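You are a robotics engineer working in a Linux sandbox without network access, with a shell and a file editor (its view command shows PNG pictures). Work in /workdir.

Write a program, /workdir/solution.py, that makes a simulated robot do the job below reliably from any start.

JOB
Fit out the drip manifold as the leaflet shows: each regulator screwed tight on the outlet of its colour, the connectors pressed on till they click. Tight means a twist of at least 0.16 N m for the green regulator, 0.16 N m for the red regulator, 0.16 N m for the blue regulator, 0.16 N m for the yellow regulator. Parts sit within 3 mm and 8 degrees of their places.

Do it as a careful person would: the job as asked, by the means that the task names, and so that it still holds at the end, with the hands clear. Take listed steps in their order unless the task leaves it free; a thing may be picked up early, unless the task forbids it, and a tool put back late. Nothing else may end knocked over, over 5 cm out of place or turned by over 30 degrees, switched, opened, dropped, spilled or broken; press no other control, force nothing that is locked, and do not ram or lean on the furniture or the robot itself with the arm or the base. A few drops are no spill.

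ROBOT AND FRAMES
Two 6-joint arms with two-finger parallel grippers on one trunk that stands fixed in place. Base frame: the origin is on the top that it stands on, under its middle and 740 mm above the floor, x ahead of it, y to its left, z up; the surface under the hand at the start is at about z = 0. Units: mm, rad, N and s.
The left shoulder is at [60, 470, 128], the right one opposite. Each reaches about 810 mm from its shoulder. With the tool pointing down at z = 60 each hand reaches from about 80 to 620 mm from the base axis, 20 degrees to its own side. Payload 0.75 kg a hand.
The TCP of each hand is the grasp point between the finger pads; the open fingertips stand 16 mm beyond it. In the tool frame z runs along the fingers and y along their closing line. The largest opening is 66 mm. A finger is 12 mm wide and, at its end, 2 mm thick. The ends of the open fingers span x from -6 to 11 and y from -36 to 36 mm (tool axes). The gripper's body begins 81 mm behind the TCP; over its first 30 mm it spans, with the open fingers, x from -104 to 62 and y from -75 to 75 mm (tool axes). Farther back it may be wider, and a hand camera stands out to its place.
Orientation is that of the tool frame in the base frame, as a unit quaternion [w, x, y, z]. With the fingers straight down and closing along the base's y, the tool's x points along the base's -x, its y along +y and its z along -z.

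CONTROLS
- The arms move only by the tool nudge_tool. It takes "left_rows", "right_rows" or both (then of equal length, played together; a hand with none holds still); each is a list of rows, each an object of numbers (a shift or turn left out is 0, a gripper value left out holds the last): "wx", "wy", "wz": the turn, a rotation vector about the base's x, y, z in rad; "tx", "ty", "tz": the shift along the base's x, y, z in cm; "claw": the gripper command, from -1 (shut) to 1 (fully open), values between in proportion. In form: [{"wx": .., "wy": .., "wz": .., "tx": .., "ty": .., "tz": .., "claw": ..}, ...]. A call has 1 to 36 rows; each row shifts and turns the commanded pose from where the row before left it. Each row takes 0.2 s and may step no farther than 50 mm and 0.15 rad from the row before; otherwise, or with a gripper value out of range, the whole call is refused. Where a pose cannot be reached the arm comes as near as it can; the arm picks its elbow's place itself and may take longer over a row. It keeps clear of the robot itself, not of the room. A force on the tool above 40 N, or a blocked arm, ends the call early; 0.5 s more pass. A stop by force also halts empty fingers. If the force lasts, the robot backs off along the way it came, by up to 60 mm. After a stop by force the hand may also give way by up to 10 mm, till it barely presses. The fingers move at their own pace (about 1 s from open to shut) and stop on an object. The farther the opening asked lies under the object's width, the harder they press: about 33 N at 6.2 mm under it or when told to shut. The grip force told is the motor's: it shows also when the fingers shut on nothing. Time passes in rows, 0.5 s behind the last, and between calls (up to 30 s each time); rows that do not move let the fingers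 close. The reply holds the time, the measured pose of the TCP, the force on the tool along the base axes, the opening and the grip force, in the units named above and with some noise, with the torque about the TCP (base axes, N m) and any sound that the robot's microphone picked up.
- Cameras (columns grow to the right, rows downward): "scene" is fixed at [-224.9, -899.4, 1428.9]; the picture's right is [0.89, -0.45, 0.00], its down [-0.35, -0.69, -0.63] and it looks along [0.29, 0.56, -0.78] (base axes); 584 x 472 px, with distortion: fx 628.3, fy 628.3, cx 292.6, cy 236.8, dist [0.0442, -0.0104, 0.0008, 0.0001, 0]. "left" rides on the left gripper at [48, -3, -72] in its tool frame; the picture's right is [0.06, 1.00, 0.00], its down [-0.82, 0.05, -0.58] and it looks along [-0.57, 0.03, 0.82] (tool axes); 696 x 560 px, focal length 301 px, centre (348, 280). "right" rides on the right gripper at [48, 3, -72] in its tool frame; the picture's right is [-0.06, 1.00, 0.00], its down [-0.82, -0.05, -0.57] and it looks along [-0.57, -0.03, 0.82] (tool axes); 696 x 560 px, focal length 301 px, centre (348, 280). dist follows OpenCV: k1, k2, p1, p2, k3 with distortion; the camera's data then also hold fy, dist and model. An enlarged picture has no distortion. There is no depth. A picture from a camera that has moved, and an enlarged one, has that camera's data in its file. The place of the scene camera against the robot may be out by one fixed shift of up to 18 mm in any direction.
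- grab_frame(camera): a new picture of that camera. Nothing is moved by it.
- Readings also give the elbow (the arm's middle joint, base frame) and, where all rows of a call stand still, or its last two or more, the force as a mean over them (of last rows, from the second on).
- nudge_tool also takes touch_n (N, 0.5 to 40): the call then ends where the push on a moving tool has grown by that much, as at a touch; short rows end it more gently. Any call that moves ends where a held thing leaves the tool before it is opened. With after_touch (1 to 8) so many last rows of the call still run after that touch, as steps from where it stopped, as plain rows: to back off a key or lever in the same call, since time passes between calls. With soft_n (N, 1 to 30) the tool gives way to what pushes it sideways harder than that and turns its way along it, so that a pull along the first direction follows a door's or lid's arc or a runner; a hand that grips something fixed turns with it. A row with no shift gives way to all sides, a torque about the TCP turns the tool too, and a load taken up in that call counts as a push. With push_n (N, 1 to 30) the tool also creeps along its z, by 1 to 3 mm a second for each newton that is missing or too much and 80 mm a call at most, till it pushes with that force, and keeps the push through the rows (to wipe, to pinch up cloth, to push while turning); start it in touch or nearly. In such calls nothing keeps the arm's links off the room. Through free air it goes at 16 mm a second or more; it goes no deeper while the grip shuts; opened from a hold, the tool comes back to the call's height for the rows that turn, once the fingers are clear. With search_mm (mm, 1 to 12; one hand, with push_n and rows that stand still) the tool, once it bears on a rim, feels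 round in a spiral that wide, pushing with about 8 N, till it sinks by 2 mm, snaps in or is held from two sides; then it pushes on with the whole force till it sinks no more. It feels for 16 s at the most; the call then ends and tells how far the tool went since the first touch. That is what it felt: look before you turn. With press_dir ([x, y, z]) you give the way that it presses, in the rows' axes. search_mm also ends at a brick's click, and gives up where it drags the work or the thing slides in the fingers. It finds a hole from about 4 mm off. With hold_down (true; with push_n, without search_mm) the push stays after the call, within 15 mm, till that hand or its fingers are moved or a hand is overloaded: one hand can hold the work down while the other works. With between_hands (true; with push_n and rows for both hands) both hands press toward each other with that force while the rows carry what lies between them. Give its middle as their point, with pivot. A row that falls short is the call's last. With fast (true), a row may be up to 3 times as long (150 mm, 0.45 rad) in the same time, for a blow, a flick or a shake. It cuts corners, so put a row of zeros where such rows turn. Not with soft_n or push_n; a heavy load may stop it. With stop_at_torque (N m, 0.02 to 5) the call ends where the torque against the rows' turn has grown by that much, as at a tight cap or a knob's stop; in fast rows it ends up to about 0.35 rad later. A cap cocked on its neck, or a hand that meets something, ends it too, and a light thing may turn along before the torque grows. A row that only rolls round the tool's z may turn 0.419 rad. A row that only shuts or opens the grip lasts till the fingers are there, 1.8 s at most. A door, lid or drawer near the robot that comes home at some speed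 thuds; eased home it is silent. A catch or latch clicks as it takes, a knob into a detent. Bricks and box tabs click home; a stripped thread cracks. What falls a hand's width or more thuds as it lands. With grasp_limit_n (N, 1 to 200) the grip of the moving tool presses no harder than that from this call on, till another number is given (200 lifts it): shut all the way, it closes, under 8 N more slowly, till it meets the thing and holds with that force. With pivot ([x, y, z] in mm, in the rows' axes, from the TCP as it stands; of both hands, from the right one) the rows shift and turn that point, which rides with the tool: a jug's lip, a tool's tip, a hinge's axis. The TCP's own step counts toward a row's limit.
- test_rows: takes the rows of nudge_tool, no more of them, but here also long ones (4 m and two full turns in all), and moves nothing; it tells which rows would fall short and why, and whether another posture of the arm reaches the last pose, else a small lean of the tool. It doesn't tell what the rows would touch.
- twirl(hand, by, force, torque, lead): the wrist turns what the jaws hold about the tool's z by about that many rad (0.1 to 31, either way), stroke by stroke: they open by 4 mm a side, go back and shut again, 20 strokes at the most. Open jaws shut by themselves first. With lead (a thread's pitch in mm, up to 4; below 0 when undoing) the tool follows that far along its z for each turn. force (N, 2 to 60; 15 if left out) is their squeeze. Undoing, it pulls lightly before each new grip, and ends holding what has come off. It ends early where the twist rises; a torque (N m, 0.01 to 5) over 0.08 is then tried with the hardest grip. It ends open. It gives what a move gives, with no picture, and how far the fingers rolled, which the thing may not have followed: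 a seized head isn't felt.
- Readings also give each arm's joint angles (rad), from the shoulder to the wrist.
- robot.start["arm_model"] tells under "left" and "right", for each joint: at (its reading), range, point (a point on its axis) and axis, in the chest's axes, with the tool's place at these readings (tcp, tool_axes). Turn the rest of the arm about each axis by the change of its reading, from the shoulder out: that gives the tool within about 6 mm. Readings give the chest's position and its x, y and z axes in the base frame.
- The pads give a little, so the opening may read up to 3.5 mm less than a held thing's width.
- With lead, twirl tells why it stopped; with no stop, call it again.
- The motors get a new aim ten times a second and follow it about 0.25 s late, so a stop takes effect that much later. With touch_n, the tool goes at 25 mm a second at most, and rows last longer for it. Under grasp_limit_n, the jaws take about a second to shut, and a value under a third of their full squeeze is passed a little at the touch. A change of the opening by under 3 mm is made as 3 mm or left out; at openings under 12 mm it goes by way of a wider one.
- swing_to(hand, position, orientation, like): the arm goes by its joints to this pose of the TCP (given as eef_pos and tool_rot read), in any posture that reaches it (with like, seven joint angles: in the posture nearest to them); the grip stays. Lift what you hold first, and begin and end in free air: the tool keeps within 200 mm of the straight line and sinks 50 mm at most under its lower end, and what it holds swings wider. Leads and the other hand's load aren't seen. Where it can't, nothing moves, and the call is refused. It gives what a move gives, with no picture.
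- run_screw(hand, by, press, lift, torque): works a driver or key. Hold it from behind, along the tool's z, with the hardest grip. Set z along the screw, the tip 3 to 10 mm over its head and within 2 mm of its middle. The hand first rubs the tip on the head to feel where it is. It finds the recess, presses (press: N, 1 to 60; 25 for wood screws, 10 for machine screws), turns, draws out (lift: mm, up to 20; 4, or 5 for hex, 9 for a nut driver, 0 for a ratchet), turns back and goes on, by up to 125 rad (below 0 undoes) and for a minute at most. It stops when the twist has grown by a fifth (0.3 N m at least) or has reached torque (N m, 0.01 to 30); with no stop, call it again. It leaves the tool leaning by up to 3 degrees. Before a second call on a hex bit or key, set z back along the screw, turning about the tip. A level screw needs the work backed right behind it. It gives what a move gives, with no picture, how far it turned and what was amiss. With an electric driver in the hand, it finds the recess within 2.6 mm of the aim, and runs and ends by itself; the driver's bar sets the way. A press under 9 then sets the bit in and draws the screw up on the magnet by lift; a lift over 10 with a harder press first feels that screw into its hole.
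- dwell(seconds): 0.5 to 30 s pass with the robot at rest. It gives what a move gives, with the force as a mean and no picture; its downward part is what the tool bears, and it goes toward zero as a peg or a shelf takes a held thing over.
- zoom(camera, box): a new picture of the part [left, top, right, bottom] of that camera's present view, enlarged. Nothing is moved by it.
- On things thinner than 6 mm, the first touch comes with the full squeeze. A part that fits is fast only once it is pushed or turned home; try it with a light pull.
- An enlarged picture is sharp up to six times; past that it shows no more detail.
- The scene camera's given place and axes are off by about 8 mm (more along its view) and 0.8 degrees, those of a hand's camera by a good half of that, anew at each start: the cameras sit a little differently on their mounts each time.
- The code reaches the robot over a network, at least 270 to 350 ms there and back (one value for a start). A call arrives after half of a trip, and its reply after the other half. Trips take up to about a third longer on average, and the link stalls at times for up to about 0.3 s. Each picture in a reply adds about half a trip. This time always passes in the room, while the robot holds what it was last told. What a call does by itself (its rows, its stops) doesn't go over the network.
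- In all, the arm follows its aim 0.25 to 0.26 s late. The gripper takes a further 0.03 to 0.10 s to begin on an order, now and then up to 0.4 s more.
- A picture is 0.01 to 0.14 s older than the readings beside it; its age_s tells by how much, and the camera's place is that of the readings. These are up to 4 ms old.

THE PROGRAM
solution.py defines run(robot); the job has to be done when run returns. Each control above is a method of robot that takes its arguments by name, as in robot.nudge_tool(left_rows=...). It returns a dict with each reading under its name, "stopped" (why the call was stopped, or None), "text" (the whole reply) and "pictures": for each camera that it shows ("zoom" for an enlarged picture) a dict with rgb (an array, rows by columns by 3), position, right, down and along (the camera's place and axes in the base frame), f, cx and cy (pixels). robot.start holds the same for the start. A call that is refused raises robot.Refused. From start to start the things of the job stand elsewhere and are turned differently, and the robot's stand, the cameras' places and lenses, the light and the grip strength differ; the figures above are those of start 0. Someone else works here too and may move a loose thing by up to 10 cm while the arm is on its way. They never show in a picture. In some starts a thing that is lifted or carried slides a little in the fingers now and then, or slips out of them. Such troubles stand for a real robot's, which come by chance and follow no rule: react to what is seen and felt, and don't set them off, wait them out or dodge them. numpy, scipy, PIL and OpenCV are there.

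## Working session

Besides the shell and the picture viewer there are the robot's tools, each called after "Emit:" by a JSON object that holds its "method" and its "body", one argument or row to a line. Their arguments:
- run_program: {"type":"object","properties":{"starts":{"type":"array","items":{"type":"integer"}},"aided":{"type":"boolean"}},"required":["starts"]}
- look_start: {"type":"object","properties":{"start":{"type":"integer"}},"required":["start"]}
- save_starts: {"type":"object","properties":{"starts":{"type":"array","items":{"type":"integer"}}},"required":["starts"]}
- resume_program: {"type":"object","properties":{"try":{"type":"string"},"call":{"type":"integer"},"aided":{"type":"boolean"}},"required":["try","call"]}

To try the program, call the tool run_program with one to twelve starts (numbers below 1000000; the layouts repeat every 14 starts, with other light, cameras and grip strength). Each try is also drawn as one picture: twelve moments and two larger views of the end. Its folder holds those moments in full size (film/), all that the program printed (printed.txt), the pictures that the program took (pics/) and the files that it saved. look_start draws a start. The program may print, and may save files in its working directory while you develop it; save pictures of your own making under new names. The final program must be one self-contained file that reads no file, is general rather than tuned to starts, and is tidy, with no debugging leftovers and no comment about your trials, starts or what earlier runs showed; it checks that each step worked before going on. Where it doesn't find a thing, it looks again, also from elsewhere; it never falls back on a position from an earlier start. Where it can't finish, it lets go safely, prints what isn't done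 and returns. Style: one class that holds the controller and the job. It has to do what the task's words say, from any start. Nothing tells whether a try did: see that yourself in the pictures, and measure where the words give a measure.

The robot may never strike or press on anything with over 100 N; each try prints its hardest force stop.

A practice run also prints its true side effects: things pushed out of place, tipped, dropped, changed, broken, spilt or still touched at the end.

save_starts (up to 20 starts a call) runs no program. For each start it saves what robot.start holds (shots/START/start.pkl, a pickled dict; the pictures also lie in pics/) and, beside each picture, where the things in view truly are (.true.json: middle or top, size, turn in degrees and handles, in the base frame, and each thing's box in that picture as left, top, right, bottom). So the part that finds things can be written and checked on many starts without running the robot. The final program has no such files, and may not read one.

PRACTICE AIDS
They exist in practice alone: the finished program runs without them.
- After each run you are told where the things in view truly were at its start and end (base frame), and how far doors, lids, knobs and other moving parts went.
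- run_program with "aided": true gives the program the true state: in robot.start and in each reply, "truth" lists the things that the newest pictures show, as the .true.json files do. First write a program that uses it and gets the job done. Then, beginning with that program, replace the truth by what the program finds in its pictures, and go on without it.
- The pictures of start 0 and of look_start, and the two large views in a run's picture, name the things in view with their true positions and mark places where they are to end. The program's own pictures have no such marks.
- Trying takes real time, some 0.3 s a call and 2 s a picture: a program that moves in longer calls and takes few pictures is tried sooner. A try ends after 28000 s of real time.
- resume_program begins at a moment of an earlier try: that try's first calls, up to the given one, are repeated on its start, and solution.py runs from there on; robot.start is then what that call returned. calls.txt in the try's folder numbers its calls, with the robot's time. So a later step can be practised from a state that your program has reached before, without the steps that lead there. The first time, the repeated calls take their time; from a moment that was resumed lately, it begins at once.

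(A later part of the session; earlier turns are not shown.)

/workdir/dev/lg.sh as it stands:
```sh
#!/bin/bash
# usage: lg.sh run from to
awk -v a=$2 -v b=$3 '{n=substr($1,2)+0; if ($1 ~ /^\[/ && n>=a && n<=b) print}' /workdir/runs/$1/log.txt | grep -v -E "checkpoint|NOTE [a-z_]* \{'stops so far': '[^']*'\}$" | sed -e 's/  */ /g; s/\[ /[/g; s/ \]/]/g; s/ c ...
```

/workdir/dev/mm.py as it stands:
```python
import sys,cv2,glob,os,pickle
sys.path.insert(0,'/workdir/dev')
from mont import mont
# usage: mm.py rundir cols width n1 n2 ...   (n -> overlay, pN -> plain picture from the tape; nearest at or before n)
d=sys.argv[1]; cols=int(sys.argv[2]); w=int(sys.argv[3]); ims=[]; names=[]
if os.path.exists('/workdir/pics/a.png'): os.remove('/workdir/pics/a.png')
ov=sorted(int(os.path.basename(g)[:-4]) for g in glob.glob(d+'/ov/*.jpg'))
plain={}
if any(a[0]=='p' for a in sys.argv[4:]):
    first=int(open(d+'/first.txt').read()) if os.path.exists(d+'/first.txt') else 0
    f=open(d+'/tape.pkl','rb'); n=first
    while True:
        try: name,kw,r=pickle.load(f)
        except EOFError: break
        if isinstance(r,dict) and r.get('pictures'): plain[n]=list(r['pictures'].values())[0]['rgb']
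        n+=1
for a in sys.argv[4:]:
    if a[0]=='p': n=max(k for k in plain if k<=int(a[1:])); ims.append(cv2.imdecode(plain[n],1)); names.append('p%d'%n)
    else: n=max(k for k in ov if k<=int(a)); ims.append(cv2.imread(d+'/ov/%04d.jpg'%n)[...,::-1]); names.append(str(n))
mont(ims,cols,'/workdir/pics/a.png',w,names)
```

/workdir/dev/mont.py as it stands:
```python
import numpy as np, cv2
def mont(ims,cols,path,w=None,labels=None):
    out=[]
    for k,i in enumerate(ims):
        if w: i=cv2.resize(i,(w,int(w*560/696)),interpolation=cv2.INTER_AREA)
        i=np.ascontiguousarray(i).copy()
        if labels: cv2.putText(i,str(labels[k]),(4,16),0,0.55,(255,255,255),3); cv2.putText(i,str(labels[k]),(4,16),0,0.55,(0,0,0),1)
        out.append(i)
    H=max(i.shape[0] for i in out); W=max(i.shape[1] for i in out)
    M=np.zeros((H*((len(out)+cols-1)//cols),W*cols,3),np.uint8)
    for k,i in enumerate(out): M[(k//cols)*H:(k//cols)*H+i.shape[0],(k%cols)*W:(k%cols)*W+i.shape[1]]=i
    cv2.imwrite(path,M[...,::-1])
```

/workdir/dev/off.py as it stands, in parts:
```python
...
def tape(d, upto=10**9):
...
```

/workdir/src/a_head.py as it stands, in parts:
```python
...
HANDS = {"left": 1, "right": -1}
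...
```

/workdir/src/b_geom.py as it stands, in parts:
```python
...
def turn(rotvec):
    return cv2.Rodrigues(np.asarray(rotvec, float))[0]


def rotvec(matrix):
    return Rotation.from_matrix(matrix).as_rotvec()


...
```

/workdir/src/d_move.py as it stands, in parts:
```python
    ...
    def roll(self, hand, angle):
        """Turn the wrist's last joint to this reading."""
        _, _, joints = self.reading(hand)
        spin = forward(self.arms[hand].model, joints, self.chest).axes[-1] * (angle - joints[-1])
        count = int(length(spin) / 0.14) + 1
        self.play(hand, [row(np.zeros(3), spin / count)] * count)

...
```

```bash
cd /workdir; cat > dev/t13.py <<'EOF'
exec(open('/workdir/dev/off.py').read())
# does a stop of one hand reset the other's command?  track cmd-meas assuming it does not
R=lambda q,h:Rotation.from_quat(np.roll(q[h+'_tool_rot'],-1)).as_matrix()
for run in sys.argv[1:]:
    T=tape(run); print('==',run)
    cmd={h:[np.array(T[0][2][h+'_eef_pos']),R(T[0][2],h)] for h in HANDS}
    hist={h:[] for h in HANDS}; heard=[]
    def flush(tag):
        for h in HANDS:
            if len(hist[h])>5: print('  ',tag,h,len(hist[h]),np.mean(hist[h],0),np.std(hist[h],0)); hist[h].clear()
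    for n,(name,kw,r) in T.items():
        if not isinstance(r,dict) or 'left_eef_pos' not in r: continue
        if r.get('heard') or kw.get('push_n'): heard.append((n,kw.get('push_n'),r.get('heard')))
        if name=='twirl': cmd=None
        if name=='nudge_tool' and cmd:
            h='left' if 'left_rows' in kw else 'right'; rows=kw[h+'_rows']
            for x in rows:
                cmd[h][0]=cmd[h][0]+np.array([x.get(k,0) for k in ('tx','ty','tz')])*10
                cmd[h][1]=turn([x.get(k,0) for k in ('wx','wy','wz')])@cmd[h][1]
            if r['stopped']:
                flush(n); print(n,'STOP',h,r['stopped'][:60]); cmd[h]=[np.array(r[h+'_eef_pos']),R(r,h)]
            else: hist[h].append(np.r_[cmd[h][0]-r[h+'_eef_pos'],rotvec(cmd[h][1]@R(r,h).T)*57.3])
    flush('end'); print(heard)
EOF
python3 dev/t13.py 011_start3 011_start5 011_start9 011_start1 011_start6 011_start10 2>&1 | cut -c1-420
```

```text
== 011_start3
   359 left 159 [ 1.52 -2.42 -3.61  0.38  0.2   0.01] [2.32 2.3  6.63 0.78 0.61 0.27]
   359 right 120 [ 1.72  3.3   0.24  0.06 -0.07 -0.02] [1.98 2.11 6.25 0.67 0.64 0.21]
359 STOP left stopped in row 2 (left hand): the force on the tool passed i
   378 left 15 [ 2.31  5.22 -7.8   1.32  0.14  0.32] [4.32 3.12 8.02 1.13 0.19 0.36]
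378 STOP left stopped in row 2 (left hand): the force on the tool passed i
   422 left 34 [-1.64  3.16 -5.01  0.81 -0.   -0.21] [2.38 1.61 7.59 0.83 0.26 0.51]
422 STOP left stopped in row 2 (left hand): the force on the tool passed i
   436 left 10 [-0.32  2.8  -3.9   0.63  0.03  0.26] [1.03 1.17 5.82 0.65 0.17 0.45]
436 STOP left stopped in row 1 (left hand): the force on the tool passed i
   528 left 46 [-1.17  5.33 -5.91  1.03  0.13 -0.04] [1.82 3.76 8.38 1.31 0.32 0.2 ]
   528 right 37 [-0.57  2.02 -2.86 -0.27 -0.5   0.2 ] [1.87 1.39 4.61 0.53 0.67 0.22]
528 STOP left stopped in row 1 (left hand): the force on the tool passed i
   546 left 14 [-1.05  7.05 -8.93  1.56  0.11  0.03] [0.68 5.87 8.61 1.74 0.39 0.19]
546 STOP left stopped in row 1 (left hand): the force on the tool passed i
   end left 63 [-0.1   5.01 -2.42  0.53 -0.06 -0.12] [1.42 2.98 9.06 1.19 0.4  0.22]
   end right 31 [-3.46  2.45 -1.34 -0.22  0.04 -0.  ] [1.04 1.62 4.18 0.53 0.28 0.13]
[(903, 26, 'snap'), (967, 26, None), (968, 30, None), (969, 30, None), (1047, 26, None), (1048, 30, None), (1049, 30, None), (1080, 26, 'snap')]
== 011_start5
   326 left 125 [ 0.01 -0.93 -1.92  0.04 -0.07  0.03] [1.47 1.78 5.83 0.65 0.55 0.23]
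   326 right 136 [-0.43  1.61 -5.82 -0.34  0.29  0.15] [ 4.09  3.27 10.78  1.44  0.78  0.4 ]
326 STOP right stopped in row 1 (right hand): the force on the tool passed 
   403 left 36 [ 2.35  2.92 -6.95  0.9  -0.17 -0.  ] [2.42 5.15 9.04 1.72 0.47 0.33]
   403 right 16 [ 0.45 -1.95 -4.29 -0.37 -0.57 -0.04] [2.65 2.34 5.32 0.65 0.16 0.22]
403 STOP left stopped in row 2 (left hand): the force on the tool passed i
   417 left 9 [  1.     7.96 -11.64   2.15   0.14   0.37] [ 1.77  5.8  13.2   2.19  0.25  0.32]
417 STOP left stopped in row 2 (left hand): the force on the tool passed i
   430 left 8 [ 0.6   6.1  -7.58  1.64  0.    0.12] [ 0.69  5.09 13.39  2.17  0.22  0.33]
430 STOP left stopped in row 2 (left hand): the force on the tool passed i
   444 left 9 [ 1.69  2.71 -5.41  0.68  0.12  0.2 ] [1.71 1.47 9.24 0.99 0.29 0.26]
444 STOP left stopped in row 2 (left hand): the force on the tool passed i
   458 left 9 [ 2.57  4.6  -6.4   0.88 -0.05  0.48] [ 3.07  2.68 10.51  1.39  0.1   0.51]
458 STOP left stopped in row 2 (left hand): the force on the tool passed i
   470 left 7 [ 0.98  4.16 -7.61  0.85  0.22  0.47] [ 0.75  2.26 12.19  1.55  0.28  0.3 ]
470 STOP left stopped in row 2 (left hand): the force on the tool passed i
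   485 left 10 [ -1.51   5.38 -12.35   1.29   1.19   0.74] [ 2.17  3.33 15.53  1.83  0.52  0.49]
   485 right 6 [-0.56 -0.83 -7.7  -0.73 -0.8   0.07] [0.04 0.07 0.1  0.   0.05 0.04]
485 STOP left stopped in row 2 (left hand): the force on the tool passed i
   498 left 8 [-2.01  1.49 -7.74  0.49  0.34  0.13] [ 3.13  1.77 13.22  1.23  0.55  0.44]
498 STOP left stopped in row 2 (left hand): the force on the tool passed i
   end left 26 [ 1.35  2.84 -1.4   0.33 -0.02  0.01] [0.96 0.89 3.88 0.5  0.28 0.17]
[(653, 26, None), (654, 30, None), (655, 30, None), (689, 26, None), (690, 30, None), (691, 30, None), (726, 26, None), (727, 30, None), (728, 30, None), (770, 26, None), (771, 30, None), (772, 30, None)]
== 011_start9
   251 left 103 [ 2.33 -0.34 -2.03  0.26 -0.01  0.02] [1.78 1.65 4.94 0.62 0.69 0.21]
   251 right 81 [0.96 2.03 0.24 0.08 0.11 0.07] [1.72 1.75 5.32 0.56 0.46 0.24]
251 STOP right stopped in row 1 (right hand): the held thing left the tool;
   end left 47 [ 1.62  0.19 -0.88  0.18  0.07  0.05] [0.99 1.35 6.58 0.73 0.38 0.2 ]
   end right 78 [-2.37 -2.39  1.74  0.07 -0.88  0.08] [1.21 1.57 6.18 0.63 0.55 0.17]
[(712, 26, None), (713, 30, None), (714, 30, None), (747, 26, None), (748, 30, None), (749, 30, None), (776, 26, None), (777, 30, None), (778, 30, None), (809, 26, None), (810, 30, None), (811, 30, None), (840, 26, None), (841, 30, None), (842, 30, None)]
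== 011_start1
   end left 169 [ 0.55 -1.14 -1.01  0.13  0.12  0.07] [1.24 1.54 5.5  0.67 0.54 0.21]
   end right 166 [ 2.17  2.86  0.    0.15  0.16 -0.09] [1.38 1.63 5.69 0.74 0.7  0.21]
[(619, 26, 'snap'), (680, 26, 'snap'), (709, 26, 'snap'), (772, 26, 'snap')]
== 011_start6
   end left 173 [ 1.89 -0.75 -2.89  0.15 -0.04  0.13] [1.46 1.58 5.88 0.67 0.6  0.21]
   end right 176 [ 0.85  0.97 -5.27 -0.17  0.08 -0.  ] [1.32 1.74 4.72 0.6  0.73 0.21]
[(644, 26, 'snap'), (758, 26, 'snap')]
== 011_start10
   end left 152 [ 2.02 -2.12 -2.88  0.17 -0.17  0.06] [1.27 1.52 5.54 0.61 0.65 0.21]
   end right 159 [ 0.79  2.33 -1.02  0.11  0.12  0.03] [1.17 1.48 5.26 0.66 0.6  0.2 ]
[(547, None, 'thud'), (617, 26, 'snap'), (646, 26, 'snap'), (702, 26, 'snap'), (734, 26, None), (735, 30, None), (736, 30, None)]
```

```bash
cd /workdir; dev/lg.sh 011_start10 706 746 190 | grep -v "fit " | tail -45; dev/lg.sh 011_start5 620 660 190 | grep -E "PICK|picked|hold|grip|press|lowered|RESULT"; python3 dev/mm.py runs/011_start10 3 500 p722 p726 p739 p744 >/dev/null
```

```text
[706 1590] glide l [0. 0. 19.14] -> [0.2 -0.22 -3.49] [0.32 0.26 0.06] F [-2.0, 3.6, -2.7] 
[707 1592] glide l [-48.8 291.11 -13.49] -> [-1.27 2.65 -6.53] [1.01 0.09 -0.13] F [2.9, -1.6, 1.5] 
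[708 1593] glide l [-1.27 2.65 -11.37] -> [1.99 -1.06 -0.66] [0.21 -0.24 0.34] F [2.3, -1.3, 2.0] 
[709 1595] glide r [207.63 38.42 -114.35] -> [5.76 0.14 3.04] [0.15 -0.44 -0.38] F [-3.9, -0.8, 0.7] 
[711 1598] glide r [4.93 -0.35 -19.65] -> [-5.44 -0.44 -5.46] [-0.4 0.76 0.09] F [0.5, 0.3, 2.1] 
[713 1600] glide r [-5.3 -0.28 -6.36] -> [-1.07 1.49 1.37] [-0.15 -0.15 0.16] F [-0.1, -0.1, 2.5] 
[714 1601] glide r [-1.07 1.49 -3.25] -> [0.55 0.46 -0.69] [-0.05 -0.02 0.14] F [1.3, 0.3, 2.0] 
[715 1603] glide r [0.55 0.46 -12.] -> [0.38 -0.23 0.1] [-0.08 -0.04 0.17] F [-0.2, -0.7, 2.6] 
[716 1604] glide r [0.38 -0.23 -12.] -> [-0.59 -0.54 -0.4] [-0.11 0.05 -0.13] F [0.0, 0.5, 2.5] 
[717 1606] glide r [-0.59 -0.54 -6.48] -> [0.18 -0.14 0.41] [0.1 0.05 -0.06] F [0.7, 0.4, 1.9] 
[718 1607] glide r [0.18 -0.14 -3.24] -> [0.32 0.2 -0.16] [0.2 0.15 0.03] F [0.9, 0.0, 0.6] 
[719 1608] glide r [0.32 0.2 -5.] -> [0.1 -0.08 0.] [0.18 0.14 -0.] F [0.8, -0.3, 1.4] 
[720 1609] glide r [0.1 -0.08 -1.51] -> [1.03 -0.94 0.32] [-0.06 -0.31 -0.24] F [0.1, -0.1, 0.9] 
[721 1611] grip r 0 -> 25.5 32.2
[721 1611] picked [0.78 -0. 38.3] [0.35 -0.01]
[721 1611] MOUNT right 3 [274.14 -153.64 69.01]
[722 1614] glide r [0. 0. 179.84] -> [-3.14 -0.93 12.39] [0.39 -1.6 0.15] F [-0.1, -0.2, -2.2] 
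[723 1617] glide r [-162.6 186.34 2.39] -> [2.45 2.27 -9.27] [-0.22 1.23 -0.24] F [-1.5, -3.1, -1.6] 
[724 1617] hold [1.19 -0.44 38.16] [-0.01 0.56] gap 25.5 0.82
[725 1619] glide r [3.01 3.24 -29.29] -> [-1.07 -2.01 -4.81] [-0.2 0.69 0.42] F [0.0, 0.4, 1.3] 
[726 1619] hold [1.19 -0.45 38.1] [0.05 0.59] gap 25.5 0.81
[727 1621] glide r [-1.12 -1.74 -6.24] -> [-0.07 -0.11 0.71] [-0.15 -0.06 -0.29] F [0.3, 1.1, 1.6] 
[728 1622] glide r [-0.07 -0.11 -3.45] -> [-1.34 -0.19 -0.39] [0.19 0.05 0.27] F [0.6, -0.4, 2.5] 
[729 1624] glide r [-1.34 -0.19 -2.23] -> [-0.31 0.04 1.08] [0.3 -0.07 0.24] F [1.6, 0.2, 1.2] 
[730 1625] glide r [-0.31 0.04 -5.] -> [1.3 -0.03 0.85] [0.07 -0.41 -0.38] F [1.5, 0.8, 1.8] 
[731 1626] glide r [1.3 -0.03 -4.99] -> [0.45 -0.02 1.29] [-0.15 -0.07 -0.21] F [1.1, 2.4, 2.0] 
[732 1627] glide r [0.45 -0.02 -5.] -> [-0.04 -0.24 -2.4] [-0.27 0.06 -0.] F [1.3, 0.5, 1.2] 
[733 1629] glide r [-0.04 -0.24 -5.] -> [-0.53 0.77 -0.25] [-0.04 0.27 0.08] F [-0.3, -0.8, -0.4] 
[733 1629] lowered -0.21347873972478482 [-0.71 0.74 -61.79]
[734 1631] press 26 34.17982700069422 [-5.5, -7.4, 28.3] 25.5
[735 1634] press 30 33.753082029301424 [-4.0, -5.9, 32.3] 25.5
[736 1636] press 30 33.64299988640653 [-4.3, -6.7, 32.2] 25.5
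[737 1637] grip r 50 -> 49.6 0.0
[738 1640] glide r [0. 0. 102.4] -> [-0.46 -1.07 13.27] [1.53 -0.85 -0.17] F [0.2, -0.2, -2.1] 
[739 1640] fast False
[739 1640] RESULT connector 3 aside 0.0 above -0.0 tilt 0.0 match 0.35
[739 1640] MISHAP the connector doesn't sit on its outlet
[740 1642] grip l 66 -> 65.9 0.1
[741 1643] grip r 66 -> 65.9 0.1
[741 1643] PICK right connector dark [274.13 -153.63 128.51]
[742 1644] glide r [0. 0. 18.11] -> [-0.32 -0.25 -0.89] [-0.11 -0. 0.04] F [0.2, -0.9, -3.2] 
[743 1647] glide r [-0.31 -4.02 -0.89] -> [-1.2 -1.12 -1.51] [1.1 0.91 -0.41] F [3.8, 4.6, 2.2] 
[744 1647] MISHAP the connector isn't where it was
[745 1648] grip l 66 -> 65.9 0.0
[746 1650] grip r 66 -> 65.9 0.0
[621 1282] grip l 58 -> 58.5 0.1
[624 1287] RESULT regulator 0 aside 0.5 above -1.6 tilt 0.7 match 0.84
[624 1287] PICK right connector dark [286.32 -289.21 9.02]
[638 1306] grip r 0 -> 25.5 32.9
[638 1306] picked [2.05 -0. 38.01] [0.08 -0.03]
[641 1312] hold [2.52 0.01 37.6] [0.32 -0.03] gap 25.5 0.79
[643 1315] hold [2.48 -0.02 37.53] [0.46 -0.01] gap 25.5 0.77
[652 1328] lowered -1.1160734019858438 [1.37 -0.96 -60.88]
[653 1330] press 26 34.5752504037965 [-2.9, -6.7, 24.1] 25.5
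[654 1333] press 30 34.25625737647917 [-3.4, -6.6, 31.2] 25.6
[655 1335] press 30 34.323207795481636 [-3.6, -7.9, 31.4] 25.6
[656 1337] grip r 50 -> 49.7 0.0
[659 1340] RESULT connector 2 aside 0.0 above 0.0 tilt 0.0 match 0.23
[660 1342] grip l 66 -> 66.0 0.1
```

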